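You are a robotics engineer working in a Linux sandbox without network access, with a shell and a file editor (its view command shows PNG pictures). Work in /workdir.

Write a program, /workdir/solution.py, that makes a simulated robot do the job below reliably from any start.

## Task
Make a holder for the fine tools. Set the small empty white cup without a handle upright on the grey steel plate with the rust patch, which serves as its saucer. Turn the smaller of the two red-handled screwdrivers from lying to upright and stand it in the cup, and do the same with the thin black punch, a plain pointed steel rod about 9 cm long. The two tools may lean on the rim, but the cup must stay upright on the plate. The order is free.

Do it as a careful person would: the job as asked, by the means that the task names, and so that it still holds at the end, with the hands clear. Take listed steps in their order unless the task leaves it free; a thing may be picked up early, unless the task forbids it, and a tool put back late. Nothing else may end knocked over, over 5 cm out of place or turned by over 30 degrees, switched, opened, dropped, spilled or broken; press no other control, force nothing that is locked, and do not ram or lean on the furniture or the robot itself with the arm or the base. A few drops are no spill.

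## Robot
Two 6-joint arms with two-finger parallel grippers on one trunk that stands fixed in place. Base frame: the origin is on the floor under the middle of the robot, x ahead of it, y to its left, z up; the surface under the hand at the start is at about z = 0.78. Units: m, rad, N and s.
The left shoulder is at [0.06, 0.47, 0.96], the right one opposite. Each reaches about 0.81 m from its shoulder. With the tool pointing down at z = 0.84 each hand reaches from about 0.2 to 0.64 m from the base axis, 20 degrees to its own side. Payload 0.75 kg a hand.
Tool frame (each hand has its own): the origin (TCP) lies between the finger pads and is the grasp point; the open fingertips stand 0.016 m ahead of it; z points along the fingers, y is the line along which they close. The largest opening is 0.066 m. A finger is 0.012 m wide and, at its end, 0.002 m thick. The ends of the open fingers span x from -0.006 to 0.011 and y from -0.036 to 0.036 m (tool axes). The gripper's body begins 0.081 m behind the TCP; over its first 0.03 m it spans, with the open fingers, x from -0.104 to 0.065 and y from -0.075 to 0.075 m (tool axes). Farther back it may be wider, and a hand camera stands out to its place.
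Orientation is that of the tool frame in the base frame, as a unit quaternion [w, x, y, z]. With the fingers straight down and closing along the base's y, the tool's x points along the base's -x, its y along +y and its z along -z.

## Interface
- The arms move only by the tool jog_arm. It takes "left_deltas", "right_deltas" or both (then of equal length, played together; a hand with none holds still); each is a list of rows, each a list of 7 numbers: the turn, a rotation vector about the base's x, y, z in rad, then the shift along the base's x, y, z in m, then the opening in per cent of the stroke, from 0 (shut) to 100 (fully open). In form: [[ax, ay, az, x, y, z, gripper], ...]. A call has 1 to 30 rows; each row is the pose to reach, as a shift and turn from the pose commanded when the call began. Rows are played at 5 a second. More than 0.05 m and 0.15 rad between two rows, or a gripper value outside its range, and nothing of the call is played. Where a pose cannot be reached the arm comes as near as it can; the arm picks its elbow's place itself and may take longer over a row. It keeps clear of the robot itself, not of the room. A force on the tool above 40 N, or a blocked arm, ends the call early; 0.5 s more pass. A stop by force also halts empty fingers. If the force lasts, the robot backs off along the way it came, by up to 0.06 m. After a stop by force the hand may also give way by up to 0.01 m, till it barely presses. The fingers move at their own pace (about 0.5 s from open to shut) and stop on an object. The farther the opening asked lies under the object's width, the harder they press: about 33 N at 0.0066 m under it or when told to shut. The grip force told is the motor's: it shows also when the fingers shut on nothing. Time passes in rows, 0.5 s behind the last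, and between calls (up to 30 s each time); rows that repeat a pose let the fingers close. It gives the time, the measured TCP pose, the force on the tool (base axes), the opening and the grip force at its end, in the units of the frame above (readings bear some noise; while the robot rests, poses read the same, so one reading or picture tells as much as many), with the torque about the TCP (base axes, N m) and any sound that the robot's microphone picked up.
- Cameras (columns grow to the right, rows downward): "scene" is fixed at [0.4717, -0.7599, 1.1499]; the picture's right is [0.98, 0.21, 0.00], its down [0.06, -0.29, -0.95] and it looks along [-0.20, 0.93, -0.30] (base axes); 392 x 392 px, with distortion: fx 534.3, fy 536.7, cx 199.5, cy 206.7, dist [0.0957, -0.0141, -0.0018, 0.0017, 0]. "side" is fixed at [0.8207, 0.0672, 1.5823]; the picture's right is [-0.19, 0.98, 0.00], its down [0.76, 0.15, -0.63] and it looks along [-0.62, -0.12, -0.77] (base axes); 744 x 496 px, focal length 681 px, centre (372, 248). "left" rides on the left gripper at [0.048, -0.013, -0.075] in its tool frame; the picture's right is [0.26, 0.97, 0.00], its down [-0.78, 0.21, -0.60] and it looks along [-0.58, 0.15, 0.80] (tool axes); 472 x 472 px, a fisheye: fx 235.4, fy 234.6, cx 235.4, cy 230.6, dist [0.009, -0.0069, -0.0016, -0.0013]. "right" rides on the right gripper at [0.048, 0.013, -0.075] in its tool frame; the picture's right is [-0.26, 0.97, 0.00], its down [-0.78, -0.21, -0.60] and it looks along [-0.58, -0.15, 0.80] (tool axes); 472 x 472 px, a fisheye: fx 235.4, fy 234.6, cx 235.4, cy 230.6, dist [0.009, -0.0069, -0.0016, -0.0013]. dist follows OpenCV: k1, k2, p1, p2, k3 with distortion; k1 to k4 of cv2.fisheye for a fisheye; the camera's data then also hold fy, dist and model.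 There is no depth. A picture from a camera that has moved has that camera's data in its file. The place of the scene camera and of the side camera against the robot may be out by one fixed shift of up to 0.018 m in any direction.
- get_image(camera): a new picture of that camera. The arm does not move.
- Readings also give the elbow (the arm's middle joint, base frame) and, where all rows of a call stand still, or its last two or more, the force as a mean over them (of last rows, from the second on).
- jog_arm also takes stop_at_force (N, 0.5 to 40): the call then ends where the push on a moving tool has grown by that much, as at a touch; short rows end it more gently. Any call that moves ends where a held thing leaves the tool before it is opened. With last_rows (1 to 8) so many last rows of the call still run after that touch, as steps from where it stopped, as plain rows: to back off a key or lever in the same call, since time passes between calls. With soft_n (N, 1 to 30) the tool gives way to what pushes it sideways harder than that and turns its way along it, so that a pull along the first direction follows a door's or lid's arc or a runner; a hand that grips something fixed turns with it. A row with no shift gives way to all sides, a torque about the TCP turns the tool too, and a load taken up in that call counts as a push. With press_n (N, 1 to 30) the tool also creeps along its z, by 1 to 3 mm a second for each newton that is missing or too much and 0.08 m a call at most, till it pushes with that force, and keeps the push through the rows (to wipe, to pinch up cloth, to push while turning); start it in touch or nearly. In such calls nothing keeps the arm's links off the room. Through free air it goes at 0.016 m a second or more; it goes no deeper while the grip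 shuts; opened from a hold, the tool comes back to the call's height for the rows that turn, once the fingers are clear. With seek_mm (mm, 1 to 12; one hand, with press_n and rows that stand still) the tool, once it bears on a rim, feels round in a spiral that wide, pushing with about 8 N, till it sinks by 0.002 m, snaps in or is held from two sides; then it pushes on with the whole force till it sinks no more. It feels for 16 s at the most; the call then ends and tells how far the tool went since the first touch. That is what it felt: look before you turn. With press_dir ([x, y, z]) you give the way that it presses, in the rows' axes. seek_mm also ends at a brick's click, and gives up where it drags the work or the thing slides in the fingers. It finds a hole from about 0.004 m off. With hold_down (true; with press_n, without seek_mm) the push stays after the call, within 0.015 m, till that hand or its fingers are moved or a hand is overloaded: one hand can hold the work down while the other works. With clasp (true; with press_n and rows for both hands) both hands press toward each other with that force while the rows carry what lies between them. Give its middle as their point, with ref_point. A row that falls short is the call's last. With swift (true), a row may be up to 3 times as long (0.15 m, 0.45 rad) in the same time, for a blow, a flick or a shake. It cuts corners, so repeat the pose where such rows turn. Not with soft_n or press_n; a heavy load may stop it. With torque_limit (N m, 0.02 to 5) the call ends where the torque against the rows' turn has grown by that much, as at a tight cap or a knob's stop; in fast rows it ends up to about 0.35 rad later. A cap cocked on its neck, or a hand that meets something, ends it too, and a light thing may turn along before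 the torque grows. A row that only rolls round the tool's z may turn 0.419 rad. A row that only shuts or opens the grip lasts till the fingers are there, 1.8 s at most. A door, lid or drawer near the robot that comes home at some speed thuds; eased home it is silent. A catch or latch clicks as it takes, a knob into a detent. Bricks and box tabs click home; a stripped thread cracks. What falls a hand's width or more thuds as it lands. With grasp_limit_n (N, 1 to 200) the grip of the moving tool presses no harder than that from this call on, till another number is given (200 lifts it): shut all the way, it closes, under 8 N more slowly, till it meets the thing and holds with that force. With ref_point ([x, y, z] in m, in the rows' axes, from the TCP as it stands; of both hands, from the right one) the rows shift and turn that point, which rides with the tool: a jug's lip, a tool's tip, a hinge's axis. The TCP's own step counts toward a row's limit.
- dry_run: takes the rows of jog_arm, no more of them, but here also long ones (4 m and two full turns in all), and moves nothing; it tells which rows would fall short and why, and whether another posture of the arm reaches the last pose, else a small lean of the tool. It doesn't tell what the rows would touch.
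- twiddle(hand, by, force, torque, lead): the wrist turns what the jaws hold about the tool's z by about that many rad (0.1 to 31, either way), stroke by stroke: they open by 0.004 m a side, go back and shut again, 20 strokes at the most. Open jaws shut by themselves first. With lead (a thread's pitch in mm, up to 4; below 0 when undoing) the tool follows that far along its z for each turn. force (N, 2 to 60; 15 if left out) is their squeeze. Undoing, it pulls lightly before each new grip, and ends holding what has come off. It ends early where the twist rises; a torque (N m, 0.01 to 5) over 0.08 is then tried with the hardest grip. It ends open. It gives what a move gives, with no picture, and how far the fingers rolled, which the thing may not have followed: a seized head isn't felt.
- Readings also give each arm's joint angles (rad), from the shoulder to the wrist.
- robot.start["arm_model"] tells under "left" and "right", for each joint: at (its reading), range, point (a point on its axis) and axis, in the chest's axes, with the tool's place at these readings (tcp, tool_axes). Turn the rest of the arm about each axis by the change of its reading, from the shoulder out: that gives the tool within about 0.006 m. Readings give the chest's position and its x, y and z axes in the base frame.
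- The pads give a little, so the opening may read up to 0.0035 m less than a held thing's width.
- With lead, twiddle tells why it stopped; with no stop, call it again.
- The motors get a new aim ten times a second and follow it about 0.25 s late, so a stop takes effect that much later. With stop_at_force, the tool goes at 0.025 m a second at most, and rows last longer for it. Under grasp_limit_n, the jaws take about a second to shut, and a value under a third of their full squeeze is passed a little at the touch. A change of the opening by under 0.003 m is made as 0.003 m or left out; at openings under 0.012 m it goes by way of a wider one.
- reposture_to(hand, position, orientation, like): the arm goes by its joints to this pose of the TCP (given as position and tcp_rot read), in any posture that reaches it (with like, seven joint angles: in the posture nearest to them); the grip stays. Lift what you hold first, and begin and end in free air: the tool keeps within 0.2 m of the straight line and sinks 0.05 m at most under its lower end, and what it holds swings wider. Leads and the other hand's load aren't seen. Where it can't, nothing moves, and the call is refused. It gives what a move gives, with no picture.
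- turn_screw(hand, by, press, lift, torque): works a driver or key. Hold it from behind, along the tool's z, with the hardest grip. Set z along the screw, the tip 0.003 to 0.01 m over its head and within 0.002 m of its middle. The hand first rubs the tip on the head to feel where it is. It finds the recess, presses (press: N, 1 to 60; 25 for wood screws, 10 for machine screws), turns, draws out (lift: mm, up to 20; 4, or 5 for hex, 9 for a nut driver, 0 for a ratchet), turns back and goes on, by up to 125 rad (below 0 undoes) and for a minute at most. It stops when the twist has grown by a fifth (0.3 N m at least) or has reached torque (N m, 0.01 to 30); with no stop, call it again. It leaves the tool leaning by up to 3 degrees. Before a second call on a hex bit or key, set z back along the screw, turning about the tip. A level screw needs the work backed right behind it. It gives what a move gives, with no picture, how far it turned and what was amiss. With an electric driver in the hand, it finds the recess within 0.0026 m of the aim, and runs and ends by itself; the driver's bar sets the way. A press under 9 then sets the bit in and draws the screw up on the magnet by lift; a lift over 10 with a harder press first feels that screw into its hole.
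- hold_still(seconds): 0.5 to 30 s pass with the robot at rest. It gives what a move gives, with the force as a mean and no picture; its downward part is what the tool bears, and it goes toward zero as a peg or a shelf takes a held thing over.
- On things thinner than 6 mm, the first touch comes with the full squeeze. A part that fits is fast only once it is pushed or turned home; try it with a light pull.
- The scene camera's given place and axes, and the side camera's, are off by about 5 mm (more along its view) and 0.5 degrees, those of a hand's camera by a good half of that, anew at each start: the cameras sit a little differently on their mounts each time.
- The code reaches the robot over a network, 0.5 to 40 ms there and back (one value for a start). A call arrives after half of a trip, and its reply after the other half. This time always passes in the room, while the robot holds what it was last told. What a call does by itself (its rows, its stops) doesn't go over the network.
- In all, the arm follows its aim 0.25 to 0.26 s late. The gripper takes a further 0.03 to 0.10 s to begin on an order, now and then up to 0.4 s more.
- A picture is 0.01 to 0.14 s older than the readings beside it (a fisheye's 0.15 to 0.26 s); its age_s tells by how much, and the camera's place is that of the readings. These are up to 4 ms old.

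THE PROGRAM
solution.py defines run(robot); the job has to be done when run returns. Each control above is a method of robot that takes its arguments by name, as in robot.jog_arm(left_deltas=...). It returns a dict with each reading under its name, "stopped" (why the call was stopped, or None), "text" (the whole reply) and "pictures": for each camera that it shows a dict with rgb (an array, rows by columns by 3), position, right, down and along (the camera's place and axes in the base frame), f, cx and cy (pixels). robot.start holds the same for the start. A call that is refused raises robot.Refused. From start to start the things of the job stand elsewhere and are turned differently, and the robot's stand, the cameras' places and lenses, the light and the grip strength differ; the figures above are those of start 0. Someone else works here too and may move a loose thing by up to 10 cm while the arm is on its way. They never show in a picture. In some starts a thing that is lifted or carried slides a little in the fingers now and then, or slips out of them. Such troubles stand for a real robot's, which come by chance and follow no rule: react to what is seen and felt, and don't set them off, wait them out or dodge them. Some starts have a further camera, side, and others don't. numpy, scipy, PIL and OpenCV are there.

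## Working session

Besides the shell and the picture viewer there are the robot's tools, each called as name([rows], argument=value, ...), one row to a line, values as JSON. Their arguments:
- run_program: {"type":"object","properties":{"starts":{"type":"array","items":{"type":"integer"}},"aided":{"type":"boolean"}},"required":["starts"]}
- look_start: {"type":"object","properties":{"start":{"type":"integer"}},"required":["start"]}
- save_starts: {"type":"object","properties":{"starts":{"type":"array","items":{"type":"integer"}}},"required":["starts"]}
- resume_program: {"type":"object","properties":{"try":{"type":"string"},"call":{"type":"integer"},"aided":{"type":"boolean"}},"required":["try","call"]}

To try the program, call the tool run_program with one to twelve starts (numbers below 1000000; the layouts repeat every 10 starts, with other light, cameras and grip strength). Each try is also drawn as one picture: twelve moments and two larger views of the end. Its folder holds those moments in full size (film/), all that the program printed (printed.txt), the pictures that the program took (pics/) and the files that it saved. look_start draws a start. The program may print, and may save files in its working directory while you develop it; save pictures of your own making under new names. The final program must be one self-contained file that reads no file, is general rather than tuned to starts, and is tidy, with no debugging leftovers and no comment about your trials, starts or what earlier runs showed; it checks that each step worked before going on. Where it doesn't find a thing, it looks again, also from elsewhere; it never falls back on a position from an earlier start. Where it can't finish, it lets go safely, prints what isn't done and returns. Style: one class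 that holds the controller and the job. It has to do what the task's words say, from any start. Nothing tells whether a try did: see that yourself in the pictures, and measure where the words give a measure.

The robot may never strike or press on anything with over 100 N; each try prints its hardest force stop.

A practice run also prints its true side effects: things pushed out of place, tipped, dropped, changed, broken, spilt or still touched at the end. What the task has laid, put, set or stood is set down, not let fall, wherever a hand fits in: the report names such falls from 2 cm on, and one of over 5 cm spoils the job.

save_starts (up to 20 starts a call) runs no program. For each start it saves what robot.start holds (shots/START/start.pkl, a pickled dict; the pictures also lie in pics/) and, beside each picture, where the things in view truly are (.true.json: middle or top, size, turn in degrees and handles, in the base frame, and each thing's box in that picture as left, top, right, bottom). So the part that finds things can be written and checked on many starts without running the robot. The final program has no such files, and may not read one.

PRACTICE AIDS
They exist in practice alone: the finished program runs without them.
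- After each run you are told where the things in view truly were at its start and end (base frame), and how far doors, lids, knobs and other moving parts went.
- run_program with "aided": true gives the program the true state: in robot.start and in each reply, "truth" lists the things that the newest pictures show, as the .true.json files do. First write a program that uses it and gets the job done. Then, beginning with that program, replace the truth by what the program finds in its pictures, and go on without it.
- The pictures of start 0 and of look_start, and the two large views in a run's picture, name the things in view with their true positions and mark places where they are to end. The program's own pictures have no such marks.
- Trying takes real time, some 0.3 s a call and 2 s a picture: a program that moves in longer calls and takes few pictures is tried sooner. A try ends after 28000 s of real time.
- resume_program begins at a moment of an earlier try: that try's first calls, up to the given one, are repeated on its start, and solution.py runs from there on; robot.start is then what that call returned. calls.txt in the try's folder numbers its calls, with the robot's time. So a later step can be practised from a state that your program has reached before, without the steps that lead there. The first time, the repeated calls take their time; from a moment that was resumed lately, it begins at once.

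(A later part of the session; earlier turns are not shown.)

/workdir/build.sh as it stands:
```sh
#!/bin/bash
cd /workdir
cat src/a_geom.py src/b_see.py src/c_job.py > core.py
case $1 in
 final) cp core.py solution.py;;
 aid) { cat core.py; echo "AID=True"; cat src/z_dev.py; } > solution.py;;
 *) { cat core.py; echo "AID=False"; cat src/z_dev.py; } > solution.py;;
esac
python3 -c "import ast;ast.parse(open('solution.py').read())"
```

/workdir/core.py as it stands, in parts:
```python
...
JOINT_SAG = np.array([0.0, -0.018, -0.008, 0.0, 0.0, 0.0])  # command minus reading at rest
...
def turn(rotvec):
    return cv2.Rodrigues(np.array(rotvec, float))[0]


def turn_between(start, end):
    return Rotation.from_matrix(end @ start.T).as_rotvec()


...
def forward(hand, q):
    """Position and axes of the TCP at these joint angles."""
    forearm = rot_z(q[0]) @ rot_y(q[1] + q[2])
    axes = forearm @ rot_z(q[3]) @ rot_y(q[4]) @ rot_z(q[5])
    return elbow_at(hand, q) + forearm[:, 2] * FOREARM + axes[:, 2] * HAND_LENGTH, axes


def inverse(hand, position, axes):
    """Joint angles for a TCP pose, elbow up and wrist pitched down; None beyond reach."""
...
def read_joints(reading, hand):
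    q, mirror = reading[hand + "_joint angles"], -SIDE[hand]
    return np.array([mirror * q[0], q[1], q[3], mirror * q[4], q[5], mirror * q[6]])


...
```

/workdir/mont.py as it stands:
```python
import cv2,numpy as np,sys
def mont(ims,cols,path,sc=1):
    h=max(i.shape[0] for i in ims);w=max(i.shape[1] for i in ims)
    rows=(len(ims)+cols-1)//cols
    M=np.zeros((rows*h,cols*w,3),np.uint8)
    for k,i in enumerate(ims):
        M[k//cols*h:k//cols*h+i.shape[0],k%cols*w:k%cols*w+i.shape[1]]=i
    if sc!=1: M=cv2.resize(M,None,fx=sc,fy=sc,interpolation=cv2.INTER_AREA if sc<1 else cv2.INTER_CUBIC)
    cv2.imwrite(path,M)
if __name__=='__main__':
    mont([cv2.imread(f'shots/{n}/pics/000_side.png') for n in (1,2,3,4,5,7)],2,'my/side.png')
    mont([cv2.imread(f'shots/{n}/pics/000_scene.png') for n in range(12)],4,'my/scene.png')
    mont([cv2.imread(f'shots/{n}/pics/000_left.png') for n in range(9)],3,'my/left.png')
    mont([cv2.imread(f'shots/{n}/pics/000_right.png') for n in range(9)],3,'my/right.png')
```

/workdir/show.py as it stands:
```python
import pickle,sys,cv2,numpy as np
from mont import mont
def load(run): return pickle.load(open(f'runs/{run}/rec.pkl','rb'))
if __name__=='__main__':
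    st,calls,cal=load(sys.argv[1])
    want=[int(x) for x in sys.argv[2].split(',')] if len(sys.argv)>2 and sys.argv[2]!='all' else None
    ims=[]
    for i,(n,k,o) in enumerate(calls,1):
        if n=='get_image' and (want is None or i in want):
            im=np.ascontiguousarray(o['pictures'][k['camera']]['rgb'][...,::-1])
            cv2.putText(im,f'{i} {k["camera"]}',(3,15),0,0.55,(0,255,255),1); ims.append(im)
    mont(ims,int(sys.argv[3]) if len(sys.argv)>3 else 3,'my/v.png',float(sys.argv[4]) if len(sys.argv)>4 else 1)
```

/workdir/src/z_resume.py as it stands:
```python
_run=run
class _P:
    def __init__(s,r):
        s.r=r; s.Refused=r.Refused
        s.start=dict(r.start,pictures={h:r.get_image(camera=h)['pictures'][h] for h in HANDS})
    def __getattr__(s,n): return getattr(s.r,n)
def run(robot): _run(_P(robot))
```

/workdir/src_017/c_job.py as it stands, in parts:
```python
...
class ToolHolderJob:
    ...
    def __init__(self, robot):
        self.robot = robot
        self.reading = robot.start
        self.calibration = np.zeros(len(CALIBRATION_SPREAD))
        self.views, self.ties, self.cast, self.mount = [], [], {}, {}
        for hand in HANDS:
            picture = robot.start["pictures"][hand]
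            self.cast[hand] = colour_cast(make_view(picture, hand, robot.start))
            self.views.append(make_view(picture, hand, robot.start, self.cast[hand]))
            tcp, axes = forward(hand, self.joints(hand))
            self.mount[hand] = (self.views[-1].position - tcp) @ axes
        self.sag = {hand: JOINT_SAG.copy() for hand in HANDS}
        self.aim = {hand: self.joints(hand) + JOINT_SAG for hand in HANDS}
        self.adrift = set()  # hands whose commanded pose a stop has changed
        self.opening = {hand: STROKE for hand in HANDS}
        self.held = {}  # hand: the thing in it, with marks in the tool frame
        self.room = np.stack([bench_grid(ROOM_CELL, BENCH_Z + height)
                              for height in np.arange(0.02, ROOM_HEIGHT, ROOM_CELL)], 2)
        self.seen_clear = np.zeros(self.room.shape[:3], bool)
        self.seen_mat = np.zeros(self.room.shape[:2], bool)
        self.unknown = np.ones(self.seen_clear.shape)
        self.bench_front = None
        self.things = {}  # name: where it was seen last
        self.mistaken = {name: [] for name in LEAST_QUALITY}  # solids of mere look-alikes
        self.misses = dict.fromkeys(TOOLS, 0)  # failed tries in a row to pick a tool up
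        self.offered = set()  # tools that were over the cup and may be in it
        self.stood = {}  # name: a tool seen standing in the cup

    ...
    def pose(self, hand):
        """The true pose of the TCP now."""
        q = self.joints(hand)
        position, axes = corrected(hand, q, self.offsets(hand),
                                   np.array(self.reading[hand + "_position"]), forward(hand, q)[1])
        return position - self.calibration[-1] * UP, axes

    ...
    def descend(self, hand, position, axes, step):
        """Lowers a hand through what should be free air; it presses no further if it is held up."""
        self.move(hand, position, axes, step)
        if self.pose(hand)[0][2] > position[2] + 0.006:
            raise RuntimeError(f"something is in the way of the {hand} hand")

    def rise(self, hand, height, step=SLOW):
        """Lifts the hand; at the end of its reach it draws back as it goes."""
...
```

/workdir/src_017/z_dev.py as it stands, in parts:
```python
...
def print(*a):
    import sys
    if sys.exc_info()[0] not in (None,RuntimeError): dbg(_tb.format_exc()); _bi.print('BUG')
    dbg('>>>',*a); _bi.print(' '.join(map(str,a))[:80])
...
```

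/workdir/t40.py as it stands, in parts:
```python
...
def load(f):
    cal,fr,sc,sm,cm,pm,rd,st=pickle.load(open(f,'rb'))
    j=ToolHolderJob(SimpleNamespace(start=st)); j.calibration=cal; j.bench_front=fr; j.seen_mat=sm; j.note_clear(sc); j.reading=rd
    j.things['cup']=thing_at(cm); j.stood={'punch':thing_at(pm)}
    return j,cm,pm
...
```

```bash
cd /workdir && cat src/a_geom.py
```

```text
"""Sets the white cup on the rusty plate and stands the punch and the small screwdriver in it.

The arms' readings are off by constant joint offsets.  These are fitted from how the texture of
the bench mat shifts between pictures of the hand cameras, so that all things can be measured,
and all moves planned, in the true base frame.
"""
from functools import cache, partial
from itertools import combinations, product
from types import SimpleNamespace

import cv2
import numpy as np
from scipy.ndimage import minimum_filter, uniform_filter
from scipy.optimize import least_squares
from scipy.spatial import KDTree
from scipy.spatial.transform import Rotation

# The robot.  Joints: waist, shoulder, elbow, forearm roll, wrist pitch, wrist roll.
HANDS = ("left", "right")
SIDE = {"left": 1, "right": -1}
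OTHER = {"left": "right", "right": "left"}
SHOULDER = {hand: np.array([0.06, 0.47 * SIDE[hand], 0.96]) for hand in HANDS}
UPPER_ARM, UPPER_ARM_BEND, FOREARM, HAND_LENGTH = 0.30585, 0.19595, 0.3, 0.1997
JOINT_LOW = np.array([-3.0, -1.7, 0.7, -2.95, 0.25, -2.95])  # clear of stops and singularities
JOINT_HIGH = np.array([3.0, 1.15, 2.8, 2.95, 2.1, 2.95])
JOINT_FRICTION = np.array([3.5, 11.5, 7.5, 3.5, 4.0, 4.0]) / 1000  # half the dead band, rad
JOINT_SAG = np.array([0.0, -0.018, -0.008, 0.0, 0.0, 0.0])  # command minus reading at rest
STROKE = 0.066
FINGERTIP = 0.016
PINCH = np.array([0.0, 0.0, 0.012])  # where the fingertips hold a tool
FINGER_SECTIONS = ((0.016, -0.006, 0.007, 0.003),  # z, least x, most x, thickness
                   (-0.045, -0.020, 0.027, 0.024),
                   (-0.070, -0.022, 0.026, 0.030))
HAND_BOXES = (((-0.022, 0.022), (-0.075, 0.075), (-0.100, -0.072)),  # rail
              ((-0.104, -0.050), (-0.028, 0.028), (-0.125, -0.090)),  # housing
              ((0.035, 0.065), (-0.025, 0.025), (-0.098, -0.070)),  # camera
              ((-0.035, 0.035), (-0.030, 0.030), (-0.230, -0.100)))  # wrist
STAND_FRONT, STAND_TOP = 0.17, 0.833

# The bench and the things of the job.
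BENCH_Z = 0.78
BENCH_AREA = (0.19, 0.70, -0.60, 0.48)  # least and most x, least and most y
MAT_COLOUR = (0.375, 0.222)  # the logs of green over red and of green over blue
CUP_RADIUS, CUP_BORE, CUP_HEIGHT, CUP_FLOOR = 0.027, 0.0245, 0.070, 0.004
PLATE_SIZE, PLATE_HEIGHT = np.array([0.110, 0.080]), 0.008
# Lengths run from the butt: body is the part of the tool's own colour, profile gives radii.
# light is the log of the body's brightness over the mat's; leans are those of a grasping hand.
TOOLS = {
    "punch": SimpleNamespace(
        length=0.086, radius=0.0035, body=0.086, balance=0.038, light=0.0, light_range=0.4,
        profile=((0.0, 0.062, 0.084), (0.0035, 0.0035, 0.0014)),
        grip_in=0.008, leans=(10, 0, 18, -10, -20)),
    "screwdriver": SimpleNamespace(
        length=0.088, radius=0.006, body=0.060, balance=0.038, light=0.1, light_range=0.8,
        profile=((0.0, 0.0595, 0.0605), (0.0055, 0.0055, 0.0015)),
        grip_in=0.009, leans=(20, 10, 0, -10, -20))}
UP = np.array([0.0, 0.0, 1.0])


# ---------------------------------------------------------------------------------- geometry

def rot_y(angle):
    c, s = np.cos(angle), np.sin(angle)
    return np.array([[c, 0, s], [0, 1, 0], [-s, 0, c]])


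def rot_z(angle):
    c, s = np.cos(angle), np.sin(angle)
    return np.array([[c, -s, 0], [s, c, 0], [0, 0, 1]])


def turn(rotvec):
    return cv2.Rodrigues(np.array(rotvec, float))[0]


def turn_between(start, end):
    return Rotation.from_matrix(end @ start.T).as_rotvec()


def unit(vector):
    return vector / np.linalg.norm(vector, axis=-1, keepdims=True)


def aligning(start, end):
    """The least rotation that turns one direction into another."""
    axis = np.cross(unit(start), unit(end))
    return turn(unit(axis + 1e-12) * np.arctan2(np.linalg.norm(axis), unit(start) @ unit(end)))


def level(angle):
    """The horizontal unit vector of that bearing."""
    return np.stack([np.cos(angle), np.sin(angle), np.zeros_like(angle, float)], -1)


def bearing(vector):
    return np.arctan2(vector[1], vector[0])


def gap(a, b):
    """Horizontal distance."""
    return np.linalg.norm((np.asarray(a) - b)[..., :2], axis=-1)


def at_height(point, z):
    return np.array([point[0], point[1], z])


def segment_distance(points, a, b):
    share = np.clip((points - a) @ (b - a) / ((b - a) @ (b - a)), 0, 1)
    return np.linalg.norm(points - a - share[..., None] * (b - a), axis=-1)


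def hand_axes(heading, tilt):
    """Tool axes with the fingers swung from straight down toward heading, the camera behind."""
    return rot_z(heading) @ rot_y(-tilt) @ np.diag([-1.0, 1.0, -1.0])


def elbow_at(hand, q):
    return SHOULDER[hand] + rot_z(q[0]) @ rot_y(q[1] + UPPER_ARM_BEND)[:, 2] * UPPER_ARM


def forward(hand, q):
    """Position and axes of the TCP at these joint angles."""
    forearm = rot_z(q[0]) @ rot_y(q[1] + q[2])
    axes = forearm @ rot_z(q[3]) @ rot_y(q[4]) @ rot_z(q[5])
    return elbow_at(hand, q) + forearm[:, 2] * FOREARM + axes[:, 2] * HAND_LENGTH, axes


def inverse(hand, position, axes):
    """Joint angles for a TCP pose, elbow up and wrist pitched down; None beyond reach."""
    wrist = position - axes[:, 2] * HAND_LENGTH - SHOULDER[hand]
    cosine = (wrist @ wrist - UPPER_ARM ** 2 - FOREARM ** 2) / (2 * UPPER_ARM * FOREARM)
    if abs(cosine) > 1:
        return None
    bend = np.arccos(cosine)
    pitch = (np.arctan2(np.hypot(*wrist[:2]), wrist[2])
             - np.arctan2(FOREARM * np.sin(bend), UPPER_ARM + FOREARM * cosine))
    rest = (rot_z(bearing(wrist)) @ rot_y(pitch + bend)).T @ axes
    return np.array([bearing(wrist), pitch - UPPER_ARM_BEND, bend + UPPER_ARM_BEND,
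                     bearing(rest[:, 2]), np.arccos(np.clip(rest[2, 2], -1, 1)),
                     np.arctan2(rest[2, 1], -rest[2, 0])])


def inverse_position(hand, position, q):
    """The first three joints of q changed so that the TCP comes to position; None if it can't."""
    q = q.copy()
    for _ in range(12):
        here = forward(hand, q)[0]
        if np.linalg.norm(position - here) < 2e-4:
            return q
        jacobian = np.array([forward(hand, q + step)[0] - here for step in 1e-4 * np.eye(6)[:3]])
        q[:3] += np.clip(np.linalg.lstsq(jacobian.T / 1e-4, position - here, 1e-3)[0], -0.3, 0.3)
    return None


def friction(hand, q, way):
    """How far commands have to lead joints that move that way.  Lifting a far hand takes more."""
    reach = min(gap(forward(hand, q)[0], SHOULDER[hand]), 0.55)
    return way * JOINT_FRICTION + np.eye(6)[1] * (way[1] - 1) * 0.042 * (reach - 0.27)


def read_joints(reading, hand):
    q, mirror = reading[hand + "_joint angles"], -SIDE[hand]
    return np.array([mirror * q[0], q[1], q[3], mirror * q[4], q[5], mirror * q[6]])


def corrected(hand, q, offsets, position, axes):
    """Where a frame on the hand truly is that the motors' angles q put at position and axes."""
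    (read_at, read_axes), (true_at, true_axes) = forward(hand, q), forward(hand, q + offsets)
    error = true_axes @ read_axes.T
    return true_at + error @ (position - read_at), error @ axes


def finger_points(opening, side):
    """Points that outline one finger, in the tool frame."""
    corners = np.array([(x, side * (opening / 2 + y), z) for z, low, high, thick in FINGER_SECTIONS
                        for x in (low, high) for y in (0, thick)])
    between = [corners[:-4] * (1 - share) + corners[4:] * share for share in (0.2, 0.45, 0.7)]
    return np.concatenate([corners] + between)


def finger_clearance(points, opening):
    """How far points of the tool frame stay from fingers that come down with the camera first."""
    sections, _, most_x, thickness = np.array(FINGER_SECTIONS[::-1]).T
    x, y, z = np.moveaxis(points, -1, 0)
    return np.max([x - np.interp(z, sections, most_x), z - FINGERTIP,
                   np.abs(y) - opening / 2 - np.interp(z, sections, thickness)], axis=0)


def hand_parts(opening):
    """For each convex part of the hand, points that outline it in the tool frame."""
    boxes = [np.array(list(product(*[np.linspace(low, high, 2 + int((high - low) / 0.05))
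                                     for low, high in box]))) for box in HAND_BOXES]
    return [finger_points(opening, 1), finger_points(opening, -1)] + boxes


def hand_points(opening):
    return np.concatenate(hand_parts(opening))


# ----------------------------------------------------------------------------------- cameras

def to_pixels(view, points):
    """Projects points of the base frame through the fisheye of a hand camera."""
    local = (points - view.position) @ view.axes
    radius = np.hypot(local[..., 0], local[..., 1]) + 1e-12
    angle = np.minimum(np.arctan2(radius, local[..., 2]), 1.45)
    bent = angle * np.polyval(np.r_[view.dist[::-1], 1], angle * angle)
    return local[..., :2] * (bent / radius)[..., None] * view.focal + view.centre


def hit_level(origin, rays, z):
    return origin + rays * ((z - origin[..., 2]) / np.minimum(rays[..., 2], -1e-3))[..., None]


def read_pixels(image, pixels):
    """The values of an image at these places; zero outside it."""
    flat = pixels.reshape(-1, 2).astype(np.float32)
    grid = np.resize(flat, (len(flat) // 1024 + 1, 1024, 2))
    values = cv2.remap(image, grid, None, cv2.INTER_LINEAR).reshape(-1, *image.shape[2:])
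    return values[:len(flat)].reshape(pixels.shape[:-1] + image.shape[2:])


def sample(view, image, points):
    """The values of an image of that view where it shows the points."""
    return read_pixels(image, to_pixels(view, points))


def bench_grid(cell, z, area=BENCH_AREA):
    x, y = np.meshgrid(np.arange(*area[:2], cell), np.arange(*area[2:], cell), indexing="ij")
    return np.stack([x, y, np.full_like(x, z)], -1)


def footprint(view, points):
    """How much of a level surface at these points one pixel covers, in m."""
    offset = points - view.position
    return (offset ** 2).sum(-1) / np.maximum(-offset[..., 2], 1e-3) / view.focal[0]


def blur(image, sigma):
    return cv2.GaussianBlur(image.astype(np.float32), (0, 0), sigma)


def masked_blur(image, mask, sigma):
    return blur(image * mask, sigma) / (blur(mask, sigma) + 1e-6)


def grown(mask, pixels):
    disc = cv2.getStructuringElement(cv2.MORPH_ELLIPSE, (2 * abs(pixels) + 1,) * 2)
    return (cv2.dilate if pixels > 0 else cv2.erode)(mask.astype(np.uint8), disc) > 0


def covered(view, solids, margin):
    """The pixels that convex solids, each given by points, hide in a view."""
    mask = np.zeros(view.light.shape, np.uint8)
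    for points in solids:
        cv2.fillConvexPoly(mask, cv2.convexHull(to_pixels(view, points).astype(np.int32)), 1)
    return grown(mask, margin)


def make_view(picture, hand, reading, cast=(0.0, 0.0)):
    """A picture of a hand camera, with its lens, its stated pose and its colour measures."""
    u, _, v = np.linalg.svd(np.array([picture[axis] for axis in ("right", "down", "along")]).T)
    view = SimpleNamespace(
        hand=hand, q=read_joints(reading, hand), opening=reading[hand + "_opening"],
        stated=(np.array(picture["position"], float), u @ v),
        focal=np.array([picture["f"], picture.get("fy", picture["f"])]),
        centre=np.array([picture["cx"], picture["cy"]]),
        dist=np.array(picture.get("dist", np.zeros(4)), float)[:4])
    view.position, view.axes = view.stated
    logs = np.log(blur(np.asarray(picture["rgb"]), 0.7) + 4)
    view.light = logs.mean(2)
    view.green = logs[..., 1] - logs[..., 0] - cast[0]  # high on the mat, 0 on grey, low on red
    view.warm = logs[..., 1] - logs[..., 2] - cast[1]  # negative on blue, high on wood and brass

    rows, columns = np.indices(view.light.shape)
    inside = np.hypot(columns - view.centre[0], rows - view.centre[1]) < 1.03 * view.focal[0]
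    tcp, axes = forward(hand, view.q)
    fingers = [tcp + finger_points(view.opening, side) @ axes.T for side in (1, -1)]
    view.free = np.float32(inside & ~covered(view, fingers, 8) & (rows < 0.86 * len(rows)))
    view.mat = (inside & (blur(view.green, 1) > 0.22) & (blur(view.warm, 1) > 0.02)
                & (view.light > np.log(18))).astype(np.float32)
    view.light -= np.median(view.light[view.mat > 0]) if view.mat.mean() > 0.03 else np.log(60)
    return view


def colour_cast(view):
    """By how much a camera's two colour measures are off, judged by the mat."""
    if view.mat.mean() < 0.05:
        return 0.0, 0.0
    return [float(np.median(measure[view.mat > 0])) - usual
            for measure, usual in zip((view.green, view.warm), MAT_COLOUR)]


# ------------------------------------------------------------------------------- calibration

TEXTURE_CELL, TEXTURE_PATCH = 0.0015, 16
# Expected errors: per hand six joint offsets and the camera's turn and shift; the bench's height.
CALIBRATION_SPREAD = np.r_[2 * ([0.015, 0.01, 0.01, 0.05, 0.05, 0.06] + 3 * [0.004] + 3 * [0.002]),
                           0.003]


def hand_errors(calibration, hand):
    """Joint offsets, camera turn and camera shift of one hand."""
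    start = 12 * HANDS.index(hand)
    return np.split(calibration[start:start + 12], [6, 9])


def camera_pose(view, calibration):
    offsets, camera_turn, camera_shift = hand_errors(calibration, view.hand)
    position, axes = corrected(view.hand, view.q, offsets, *view.stated)
    return position + axes @ camera_shift - calibration[-1] * UP, axes @ turn(camera_turn)


def mat_texture(view, grid):
    """The mat's fine mottling as seen from above, and where it is known."""
    known = sample(view, grown(view.mat > 0, -3).astype(np.float32), grid) > 0.99
    known = (known & (footprint(view, grid) < 0.003)).astype(np.float32)
    shade = sample(view, view.light - 0.3 * view.green, grid)
    return (masked_blur(shade, known, 1.1) - masked_blur(shade, known, 6)) * known, known


def match_textures(first, second, grid, reach):
    """Pairs of bench points at which two textures show the same spot of the mat."""
    (texture, known), (other, other_known) = first, second
    half, search = TEXTURE_PATCH, int(reach / TEXTURE_CELL)
    padded = cv2.copyMakeBorder(other, *[search] * 4, cv2.BORDER_CONSTANT)
    cover = np.minimum(*[cv2.blur(mask, (2 * half + 1,) * 2) for mask in (known, other_known)])
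    found = []
    for i, j in product(*[range(half, size - half, half) for size in known.shape]):
        if cover[i, j] < 0.65:
            continue
        patch = texture[i - half:i + half + 1, j - half:j + half + 1]
        around = padded[i - half:i + half + 1 + 2 * search, j - half:j + half + 1 + 2 * search]
        score = cv2.matchTemplate(around, patch, cv2.TM_CCORR_NORMED)
        a, b = np.unravel_index(score.argmax(), score.shape)
        if score[a, b] > 0.5 and 0 < min(a, b) and max(a, b) < 2 * search:
            fine = [(low - high) / (2 * (low + high - 2 * top) - 1e-9)
                    for low, top, high in (score[a - 1:a + 2, b], score[a, b - 1:b + 2])]
            shift = (np.array([a, b]) + fine - search) * TEXTURE_CELL
            found.append((grid[i, j], grid[i, j] + np.r_[shift, 0]))
    if len(found) < 7:
        return None
    found = np.array(found)
    ends = [np.ascontiguousarray(found[:, k, :2] * 1000, np.float32) for k in (0, 1)]
    agree = cv2.estimateAffine2D(*ends, ransacReprojThreshold=1.5 + 40 * reach)[1].ravel() > 0
    return found[agree] if agree.sum() >= max(7, 0.4 * len(found)) else None


def tie_views(first, second, points):
    """Turns matched bench points into rays of the two cameras, which outlast a calibration."""
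    views = (first, second)
    spread = np.hypot(*[footprint(view, points[:, k]) for k, view in enumerate(views)])
    return SimpleNamespace(
        views=views, spread=0.0002 + 0.3 * spread, weight=min(1.0, np.sqrt(12 / len(points))),
        rays=[unit(points[:, k] - view.position) @ view.axes for k, view in enumerate(views)])


def fit_calibration(ties, calibration):
    """The errors of arms, cameras and bench height under which the tied rays meet on the bench."""
    views = {id(view): view for tie in ties for view in tie.views}

    def misses(errors):
        poses = {key: camera_pose(view, errors) for key, view in views.items()}
        out = []
        for tie in ties:
            hits = [hit_level(poses[id(view)][0], rays @ poses[id(view)][1].T, BENCH_Z)
                    for view, rays in zip(tie.views, tie.rays)]
            out.append((hits[0] - hits[1])[:, :2] / tie.spread[:, None])
        return np.concatenate(out)

    weights = np.concatenate([np.full(len(tie.spread), tie.weight) for tie in ties])
    for limit in (30.0, 4.0, 2.0):
        trust = weights / np.sqrt(1 + (misses(calibration) ** 2).sum(1) / limit ** 2)
        fit = least_squares(
            lambda x: np.r_[(misses(x) * trust[:, None]).ravel(), x / CALIBRATION_SPREAD],
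            calibration, x_scale=CALIBRATION_SPREAD, max_nfev=2)
        calibration = fit.x
    return calibration
```

```bash
cd /workdir && grep -v "find_" runs/018_start328/dbg.txt | sed -n 19,75p | cut -c1-200; cat > t45.py <<'EOF'
from har import *
import sys
H=sys.argv[4]; run=sys.argv[1]; st,calls,cal=pickle.load(open(f'runs/{run}/rec.pkl','rb'))
for i in range(int(sys.argv[2]),int(sys.argv[3])+1):
    n,k,o=calls[i-1]
    if n=='get_image': continue
    print(i,read_joints(o,H).round(3),o[H+'_position'],o[H+'_contact_force'],o[H+'_ft_torque'],o[H+'_opening'])
EOF
python3 t45.py 018_start328 21 38 right
```

```text
18 survey 40 0.266 [-1.6  0.3 -0.4  3.1 -2.1  0.8] [-0.5  0.5 -0.6 -1.3  1.7 -0.9] {'cup': ([0.398, -0.18, 0.824], 0.86), 'plate': ([0.397, -0.181, 0.788], 0.93), 'punch': ([0.4, -0.044, 0.784], 0.93)
19 travel right [ 0.416 -0.191  0.947] err [-0.  -0.4  6.1] [ 0.4 -0.3 -0.3] F [16.1, 14.2, 2.7] t 137.2
20 look ('right',) ties 43 dz -0.4 op 0.066
20 update cup 0.0005 truth None
20 update plate 0.0013 truth None
20 inspect ['punch', 'screwdriver']
21 travel right [ 0.435 -0.056  0.847] err [-3.6 -2.2 -0.1] [-0.5 -0.6 -0. ] F [5.9, 6.0, 5.0] t 141.1
22 look ('right',) ties 46 dz -0.2 op 0.066
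22 update punch 0.0009 truth None
24 move right [ 0.435 -0.057  0.813] err [ 0.4 -2.8  9.5] [ 0.1 -0.5 -0.6] F [8.4, 6.9, 10.0] t 144.4
>>> stand_tool: something is in the way of the right hand
26 travel right [ 0.413 -0.195  0.947] err [ 2.2  2.3 12.6] [ 0.7 -0.3  0.1] F [14.1, 13.3, 2.5] t 149.4
27 look ('right',) ties 49 dz -0.1 op 0.066
27 update cup 0.0004 truth None
27 update plate 0.0006 truth None
27 inspect ['punch', 'screwdriver']
28 travel right [ 0.404 -0.046  0.846] err [-1.2 -0.7  2.3] [ 0.  -0.8 -0.1] F [3.0, 3.9, 5.4] t 152.8
29 look ('right',) ties 52 dz -0.5 op 0.066
29 update punch 0.0011 truth None
31 move right [ 0.403 -0.046  0.812] err [-0.7 -1.2  3.7] [ 0.4 -0.3 -0.4] F [-0.8, 0.4, 4.6] t 156.6
32 look ('right',) ties 55 dz -0.3 op 0.0205
32 update punch 0.0003 truth None
33 move right [ 0.403 -0.046  0.812] err [ 0.5 -0.4  4.6] [ 0.1 -0.4 -0.2] F [-14.6, -18.7, 0.4] t 158.3
34 move right [ 0.403 -0.046  0.812] err [ 0.3 -0.1  4.7] [ 0.2 -0.3  0.2] F [-9.2, -10.5, 1.8] t 159.2
35 move right [ 0.403 -0.046  0.812] err [0.5 0.1 4.8] [ 0.3 -0.4 -0. ] F [-9.4, -12.3, 1.3] t 160.1
36 move right [ 0.403 -0.046  0.812] err [0.7 0.3 4.6] [ 0.3 -0.4 -0. ] F [-8.3, -10.6, 1.7] t 161.0
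36 approach punch ('right', 0, 0, False) 31.4311
37 move right [ 0.403 -0.046  0.802] err [ 2.3  3.6 10.2] [ 0.9 -0.6 -0.1] F [-16.0, -20.3, 1.7] t 162.4
>>> stand_tool: something is in the way of the right hand
39 travel right [ 0.413 -0.194  0.947] err [ 2.7  4.1 11.1] [ 1.2 -0.7  0.2] F [15.2, 14.5, 2.6] t 166.9
40 look ('right',) ties 58 dz -0.5 op 0.066
40 update cup 0.001 truth None
40 update plate 0.001 truth None
40 inspect ['punch', 'screwdriver']
41 travel right [ 0.434 -0.056  0.847] err [-2.3  0.8  1.8] [ 0.3 -0.5  0.2] F [6.3, 5.0, 6.4] t 170.6
42 look ('right',) ties 61 dz -0.5 op 0.066
42 update punch 0.0004 truth None
44 move right [ 0.434 -0.056  0.813] err [ 1.4 -1.7  9.9] [ 0.6 -0.5 -0. ] F [5.0, 5.9, 8.6] t 174.5
>>> stand_tool: something is in the way of the right hand
46 travel right [ 0.413 -0.195  0.947] err [ 4.2  1.9 14. ] [ 1.1 -0.9 -0.2] F [15.5, 14.0, 2.2] t 179.4
47 look ('right',) ties 64 dz -0.6 op 0.066
47 update cup 0.0007 truth None
47 update plate 0.0005 truth None
47 inspect ['punch', 'screwdriver']
48 travel right [ 0.403 -0.046  0.846] err [-2.1 -1.3  2.4] [-0.  -0.3 -0.1] F [-15.7, -21.3, -0.4] t 183.0
49 look ('right',) ties 67 dz -0.7 op 0.066
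49 update punch 0.0001 truth None
51 move right [ 0.403 -0.046  0.812] err [-0.   0.4  6. ] [ 0.5 -0.6 -0. ] F [4.2, 6.5, 5.5] t 187.0
52 look ('right',) ties 70 dz -0.7 op 0.0209
52 update punch 0.0002 truth None
53 move right [ 0.403 -0.046  0.812] err [-0.3 -0.4  5.7] [ 0.4 -0.3  0.2] F [-12.1, -14.7, 0.1] t 189.0
54 move right [ 0.403 -0.046  0.812] err [0.4 0.3 8.3] [ 0.3 -0.3 -0.2] F [-16.2, -21.2, 0.9] t 190.1
55 move right [ 0.403 -0.046  0.812] err [1.8 1.8 9.1] [ 0.6 -0.5  0.1] F [-9.1, -10.8, 3.5] t 191.2
56 move right [ 0.403 -0.046  0.812] err [0.9 0.9 5.7] [ 0.6 -0.5  0.2] F [5.6, 5.5, 3.6] t 192.3
56 approach punch ('right', 0, 0, False) 31.3361
57 move right [ 0.403 -0.046  0.802] err [0.9 1.3 9.6] [ 0.7 -0.4 -0.2] F [1.2, 2.6, 5.6] t 193.9
>>> stand_tool: something is in the way of the right hand
21 [0.796 0.908 0.841 0.164 1.443 1.108] [0.4283, -0.0488, 0.848] [5.9, 6.0, 5.0] [-0.36, 0.27, 0.04] 0.066
23 [0.796 0.911 0.843 0.164 1.443 1.108] [0.4277, -0.0491, 0.8456] [-11.9, -11.7, 1.4] [0.22, -0.15, -0.02] 0.0209
24 [0.785 0.934 0.874 0.175 1.379 1.1  ] [0.4322, -0.0502, 0.8237] [8.4, 6.9, 10.0] [-0.38, 0.29, 0.04] 0.0205
25 [0.784 0.867 0.761 0.168 1.539 1.127] [0.4339, -0.0497, 0.8943] [-4.1, -3.9, -9.6] [0.38, -0.24, -0.03] 0.0209
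26 [ 0.714  0.265  1.562 -0.079  1.178  0.826] [0.4125, -0.1836, 0.9606] [14.1, 13.3, 2.5] [-0.24, 0.41, -0.13] 0.066
28 [0.902 0.78  1.068 0.01  1.258 1.243] [0.3986, -0.038, 0.8494] [3.0, 3.9, 5.4] [-0.39, 0.2, 0.08] 0.066
30 [0.904 0.782 1.068 0.01  1.258 1.244] [0.3978, -0.0378, 0.8481] [1.9, 2.4, 5.1] [-0.21, 0.24, -0.02] 0.0205
31 [0.899 0.824 1.1   0.021 1.183 1.236] [0.3984, -0.0378, 0.8165] [-0.8, 0.4, 4.6] [-0.35, 0.19, -0.01] 0.0205
33 [0.899 0.826 1.093 0.017 1.189 1.232] [0.3997, -0.0374, 0.818] [-14.6, -18.7, 0.4] [0.21, -0.03, -0.1] 0.0205
34 [0.899 0.826 1.093 0.019 1.189 1.225] [0.3996, -0.0371, 0.8181] [-9.2, -10.5, 1.8] [-0.22, 0.09, -0.02] 0.0205
35 [0.899 0.826 1.091 0.019 1.189 1.229] [0.3997, -0.0369, 0.8182] [-9.4, -12.3, 1.3] [-0.25, 0.09, 0.08] 0.0205
36 [0.899 0.826 1.091 0.019 1.189 1.229] [0.3999, -0.0367, 0.8181] [-8.3, -10.6, 1.7] [-0.24, 0.06, 0.08] 0.0205
37 [0.901 0.84  1.08  0.023 1.175 1.23 ] [0.4015, -0.0333, 0.8137] [-16.0, -20.3, 1.7] [-0.06, -0.08, -0.01] 0.0205
38 [0.899 0.757 0.993 0.026 1.33  1.23 ] [0.403, -0.0315, 0.8843] [-1.7, -4.2, -9.6] [0.38, -0.26, 0.0] 0.0205
```

```bash
cd /workdir && cat show2.py; ls runs/018_start328/pics | head -30 | tr '\n' ' '; sed -n 1,5p runs/018_start328/calls.txt | cut -c1-200
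```

```text
import sys,cv2,numpy as np
from show import load
from mont import mont
# usage: show2.py cols scale run:ids run:ids ...
ims=[]
for a in sys.argv[3:]:
    run,ids=a.split(':'); st,calls,cal=load(run)
    for i in map(int,ids.split(',')):
        n,k,o=calls[i-1]
        im=np.ascontiguousarray(o['pictures'][k['camera']]['rgb'][...,::-1])
        cv2.putText(im,f'{run[-7:]} {i} {k["camera"]}',(3,465),0,0.6,(0,255,255),1); ims.append(im)
mont(ims,int(sys.argv[1]),'my/v.png',float(sys.argv[2]))
064_left.json 064_left.png 065_right.json 065_right.png 069_left.json 069_left.png 071_left.json 071_left.png 074_left.json 074_left.png 076_left.json 076_left.png 080_right.json 080_right.png 083_right.json 083_right.png 085_right.json 085_right.png 087_right.json 087_right.png 090_right.json 090_right.png 092_right.json 092_right.png 098_right.json 098_right.png 100_right.json 100_right.png 104_right.json 104_right.png 1 2.2 s jog_arm
2 5.7 s jog_arm
3 5.7 s get_image
4 9.7 s jog_arm
5 9.7 s get_image
```

```bash
cd /workdir && cat > t46.py <<'EOF'
from har import *
H='right'
st,calls,cal=pickle.load(open('runs/016_start328/rec.pkl','rb'))
p,R=forward(H,read_joints(st,H)+JOINT_SAG)
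def step(p,R,k):
    if H+'_deltas' in k:
        r=np.array(k[H+'_deltas'][-1]); return p+r[3:6],turn(r[:3])@R
    return p,R
for i,(n,k,o) in enumerate(calls[:49]):
    p,R=step(p,R,k)
    if o.get('stopped'): print('stop',i+1,o['stopped'])
print(calls[48][0],(inverse(H,p,R)-read_joints(calls[48][2],H)).round(3))
st2,calls2,cal2=pickle.load(open('runs/018_start328/rec.pkl','rb'))
p2,R2=forward(H,read_joints(st2,H)+JOINT_SAG)
print('offset true-believed',((p-p2)*1000).round(1),np.degrees(turn_between(R2,R)).round(1))
for i,(n,k,o) in enumerate(calls2[:60]):
    p,R=step(p,R,k); p2,R2=step(p2,R2,k)
    if H+'_deltas' in k: print(i+1,'true lead',((inverse(H,p,R)-read_joints(o,H))*1000).round(0),'believed',((inverse(H,p2,R2)-read_joints(o,H))*1000).round(0),o[H+'_contact_force'])
EOF
python3 t46.py | cut -c1-200
```

```text
jog_arm [-0.003 -0.061  0.005 -0.001 -0.013 -0.004]
offset true-believed [ 0.8 -1.7 19.3] [ 1.9 -1.6  0.1]
1 true lead [ -6. -24.  -4.   9.   9.  -5.] believed [ 25. -14.  54. -15. -22.  21.] [10.6, 5.5, 5.8]
11 true lead [  1.  -9. -16.   0.  -4.   0.] believed [ 14.  20.  11. -17. -20.  16.] [-12.3, -7.3, -5.2]
13 true lead [ -3.  -7. -17.   4.   4. -12.] believed [ 18.  14.  19. -32. -33.  12.] [-15.0, -16.9, -7.1]
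15 true lead [  2. -50.  11.   0. -14.   1.] believed [ 11. -12.   9. -21.  -5.  29.] [13.8, 15.9, 2.4]
17 true lead [  3. -12. -11.   4.   2.   8.] believed [  0.  29. -18.  19.   8.   6.] [-9.3, -15.3, -4.6]
19 true lead [ -5. -47.   7.   1. -12.  -6.] believed [ -1.  -3.   5.   1. -10.   0.] [16.1, 14.2, 2.7]
21 true lead [  3. -15.   9.  -3.  -9.   4.] believed [ -3.  47. -41.  21.  17.  -6.] [5.9, 6.0, 5.0]
23 true lead [  3. -18.   7.  -3.  -9.   4.] believed [ -3.  44. -43.  21.  17.  -6.] [-11.9, -11.7, 1.4]
24 true lead [  0. -12.  11.  -3. -16.  -1.] believed [ -5.  54. -47.  21.  14. -12.] [8.4, 6.9, 10.0]
25 true lead [  1. -58.  -7.  -8.   1.   5.] believed [ -5.  -9. -32.  18.  14.  -5.] [-4.1, -3.9, -9.6]
26 true lead [ -2. -47.   9.  -4. -17.  -1.] believed [ -4.  -5.   9.   9. -18.  -5.] [14.1, 13.3, 2.5]
28 true lead [  6. -14.  14.  -2. -10.   9.] believed [ -1.  39. -19.  29.   3.  -9.] [3.0, 3.9, 5.4]
30 true lead [  4. -16.  14.  -2. -10.   8.] believed [ -3.  37. -19.  29.   3. -10.] [1.9, 2.4, 5.1]
31 true lead [  1. -16.   9.  -6.  -9.   0.] believed [ -6.  40. -32.  25.   9. -19.] [-0.8, 0.4, 4.6]
33 true lead [  1. -20.  -9.  -2.  -1.  -3.] believed [ -6.  36. -49.  29.  16. -21.] [-14.6, -18.7, 0.4]
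34 true lead [  1. -20. -13.  -3.   0.   1.] believed [ -6.  36. -53.  27.  18. -17.] [-9.2, -10.5, 1.8]
35 true lead [  2. -20. -12.  -2.   2.   7.] believed [ -6.  36. -52.  29.  19. -11.] [-9.4, -12.3, 1.3]
36 true lead [  2. -20. -12.   0.   4.   6.] believed [ -6.  36. -52.  31.  21. -13.] [-8.3, -10.6, 1.7]
37 true lead [  0. -20.   0.  -2. -11.   5.] believed [ -7.  37. -42.  29.   7. -15.] [-16.0, -20.3, 1.7]
38 true lead [  0. -57. -12.  -4.  -1.  -1.] believed [ -7. -12. -30.  26.   5. -16.] [-1.7, -4.2, -9.6]
39 true lead [ -5. -47.   4.  -2.  -9.  -8.] believed [ -7.  -5.   4.  11.  -9. -11.] [15.2, 14.5, 2.6]
41 true lead [  0. -19.  17.  -1. -10.  -3.] believed [ -5.  42. -34.  23.  16. -13.] [6.3, 5.0, 6.4]
43 true lead [  0. -19.  15.  -1.  -8.  -3.] believed [ -5.  42. -36.  23.  18. -13.] [3.1, 2.5, 4.9]
44 true lead [ -1. -13.  16.  -3. -16.   2.] believed [ -7.  53. -43.  21.  14.  -9.] [5.0, 5.9, 8.6]
45 true lead [ -1. -54. -23.  -5.   7.   2.] believed [ -6.  -5. -48.  19.  21.  -8.] [-3.7, -3.8, -9.8]
46 true lead [ -1. -43.  -3.  -2.  -3.  -6.] believed [-3. -1. -2. 11. -4. -9.] [15.5, 14.0, 2.2]
48 true lead [  8. -14. -10.  -5.   2.   8.] believed [  0.  38. -42.  25.  15.  -9.] [-15.7, -21.3, -0.4]
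50 true lead [  4. -16.  -5.  -3.   0.   6.] believed [ -4.  36. -37.  27.  13. -11.] [-13.9, -18.6, -0.1]
51 true lead [  0. -15.   4.  -3.  -2.   1.] believed [ -7.  42. -37.  28.  15. -18.] [4.2, 6.5, 5.5]
53 true lead [  1. -15. -17.  -4.   8.   4.] believed [ -7.  41. -57.  27.  25. -14.] [-12.1, -14.7, 0.1]
54 true lead [  1. -15.  -9.  -4.   0.   6.] believed [ -6.  41. -48.  27.  17. -12.] [-16.2, -21.2, 0.9]
55 true lead [  1. -19.   0.  -4. -11.   1.] believed [ -6.  37. -40.  27.   6. -18.] [-9.1, -10.8, 3.5]
56 true lead [  2. -19.   9.  -4.  -4.   5.] believed [ -6.  37. -31.  27.  13. -14.] [5.6, 5.5, 3.6]
57 true lead [  2. -15.  11.  -6. -11.   6.] believed [ -5.  42. -31.  25.   7. -13.] [1.2, 2.6, 5.6]
58 true lead [  2. -60.  -9.  -3.   1.   0.] believed [ -5. -15. -26.  27.   7. -15.] [-2.3, -3.9, -9.8]
59 true lead [ -2. -51.   6.  -6.  -9.  -2.] believed [-3. -9.  6.  7. -9. -5.] [15.7, 14.6, 2.4]
```

```bash
cd /workdir && python3 - <<'EOF'
p='src/c_job.py'; s=open(p).read()
old='''        if self.pose(hand)[0][2] > position[2] + 0.006:
            raise RuntimeError(f"something is in the way of the {hand} hand")
'''
new='''        if self.pose(hand)[0][2] > position[2] + 0.006:
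            self.adrift.add(hand)
            raise RuntimeError(f"something is in the way of the {hand} hand")
'''
assert old in s; s=s.replace(old,new)
old="self.adrift = set()  # hands whose commanded pose a stop has changed"
new="self.adrift = set()  # hands whose commanded pose is in doubt"
assert old in s; s=s.replace(old,new)
open(p,'w').write(s)
EOF
./build.sh dev && cat src/z_resume.py >> solution.py && python3 -c "import ast;ast.parse(open('solution.py').read())" && echo ok
```

```text
ok
```

resume_program(try="016_start328", call=49)

```text
start 328: the program ran to its end; ended at 350 s after 122 calls; force stops 0; side effects: none; picture: runs/019_start328/film.png
truly, at the start (base frame, m): soap cup middle [0.34, -0.296, 0.815], turned 161.0 degrees; steel plate middle [0.397, -0.176, 0.784], turned 82.0 degrees; small screwdriver middle [0.389, 0.206, 0.786], turned -128.0 degrees; centre punch middle [0.317, -0.003, 0.783], turned -17.0 degrees; large screwdriver middle [0.394, 0.142, 0.792], turned -112.0 degrees; t-handle key middle [0.445, 0.084, 0.784], turned -35.0 degrees; tailstock handwheel middle [0.376, 0.262, 0.883], turned to -0.0 degrees (shut 0.0, open 360.0); wooden mallet middle [0.49, 0.046, 0.811], turned -90.0 degrees; black lever middle [0.455, 0.152, 0.787], turned -162.0 degrees; emery stick middle [0.541, -0.405, 0.785], turned 85.0 degrees; drill lever middle [0.685, -0.445, 1.043], turned to -0.0 degrees (shut 0.0, open 72.0); drill switch middle [0.689, -0.4, 0.972], turned to 0.0 degrees (shut 0.0, open 24.0); sheet offcut middle [0.546, 0.005, 0.781], turned -90.0 degrees; feed handwheel middle [0.312, 0.28, 0.815], turned to 0.0 degrees (shut 0.0, open 360.0); motor shaft middle [0.515, 0.164, 0.8],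 turned to -0.0 degrees (shut 0.0, open 360.0); spacer tube middle [0.576, 0.002, 0.787], turned -117.0 degrees
truly, at the end (base frame, m): soap cup middle [0.398, -0.175, 0.823], turned 171.0 degrees; steel plate middle [0.397, -0.176, 0.784], turned 82.0 degrees; small screwdriver middle [0.392, -0.178, 0.831], turned 121.0 degrees; centre punch middle [0.396, -0.163, 0.834], turned 85.0 degrees; half-turned bar middle [0.376, 0.426, 0.885], turned 86.0 degrees; live centre middle [0.376, 0.356, 0.885], turned to 0.0 degrees (shut 0.0, open 360.0); first chuck jaw middle [0.384, 0.48, 0.898], slid to 0.0 (shut 0.0, open 0.004); second chuck jaw middle [0.361, 0.48, 0.885], slid to 0.0 (shut 0.0, open 0.004); tailstock quill middle [0.376, 0.332, 0.885], slid to 0.0 (shut -0.008, open 0.014); cross slide middle [0.322, 0.393, 0.849], slid to -0.0 (shut -0.022, open 0.009); lathe chuck middle [0.376, 0.495, 0.885], turned to 0.0 degrees (shut 0.0, open 360.0); chuck ring middle [0.376, 0.505, 0.885], turned to 2.0 degrees (shut 0.0, open 170.0); cross slide handwheel middle [0.234, 0.403, 0.827], turned to -0.0 degrees (shut 0.0, open 360.0); lathe carriage middle [0.316, 0.403, 0.825], slid to 0.0 (shut -0.066, open 0.018); tailstock handwheel middle [0.376, 0.262, 0.883], turned to -0.0 degrees (shut 0.0, open 360.0); swarf tangle middle [0.33, 0.348, 0.829], turned -90.0 degrees
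truly, parts that move: tailstock handwheel turns from 0 (shut) to 360 (open) degrees: -0 at the start, -0 to -0 on the way, -0 at the end; drill lever turns from 0 (shut) to 72 (open) degrees: -0 at the start, -0 to -0 on the way, -0 at the end; drill switch turns from 0 (shut) to 24 (open) degrees: 0 at the start, 0 to 0 on the way, 0 at the end; feed handwheel turns from 0 (shut) to 360 (open) degrees: 0 at the start, 0 to 0 on the way, 0 at the end; motor shaft turns from 0 (shut) to 360 (open) degrees: -0 at the start, -0 to -0 on the way, 0 at the end; first chuck jaw slides from 0 (shut) to 4 (open) mm: 0 at the start, 0 to 0 on the way, 0 at the end; live centre turns from 0 (shut) to 360 (open) degrees: 0 at the start, 0 to 0 on the way, 0 at the end; second chuck jaw slides from 0 (shut) to 4 (open) mm: 0 at the start, 0 to 0 on the way, 0 at the end
stand_tool: something is in the way of the right hand
stand_tool: the right hand can't stand the punch as it holds it
Done: the cup is on the plate and both tools stand in it.
```

```bash
cd /workdir && rm -rf src_019 && cp -r src src_019 && ./build.sh final && python3 lint.py | grep -v "kw once" | head; awk 'length>100' solution.py | head; wc -l solution.py; tail -5 solution.py; grep -n "open(\|pickle\|truth\|dbg" solution.py | head; grep -v "find_" runs/019_start328/dbg.txt | grep -n "regain\|>>>\|approach\|touch_down" | cut -c1-170
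```

```text
1792 solution.py
            print("Done: the cup is on the plate and both tools stand in it.")


def run(robot):
    ToolHolderJob(robot).run()
29:>>> stand_tool: something is in the way of the right hand
30:26 regain ('right',) set() [ 0.     0.016  0.009  0.002 -0.005  0.   ]
42:33 approach punch ('right', 0, 0, False) 31.3671
46:37 touch_down right [ 0.402 -0.046  0.796] err [1.6 0.1 1.1] [ 0.2 -0.4  0.2] F [15.7, 20.6, -1.8] t 163.3
48:>>> stand_tool: the right hand can't stand the punch as it holds it
67:53 approach punch ('right', 10, 0, True) 1.3123
71:57 touch_down right [ 0.319 -0.03   0.797] err [0.7 0.4 1. ] [ 0.2 -0.1  0.2] F [11.4, 23.6, -1.4] t 197.8
122:90 approach screwdriver ('left', 20, 0, True) 5.8835
127:95 touch_down left [0.369 0.173 0.797] err [ 0.9 -0.   0.7] [-0.2 -0.1  0.2] F [-1.3, 1.3, -2.6] t 282.2
165:>>> Done: the cup is on the plate and both tools stand in it.
```

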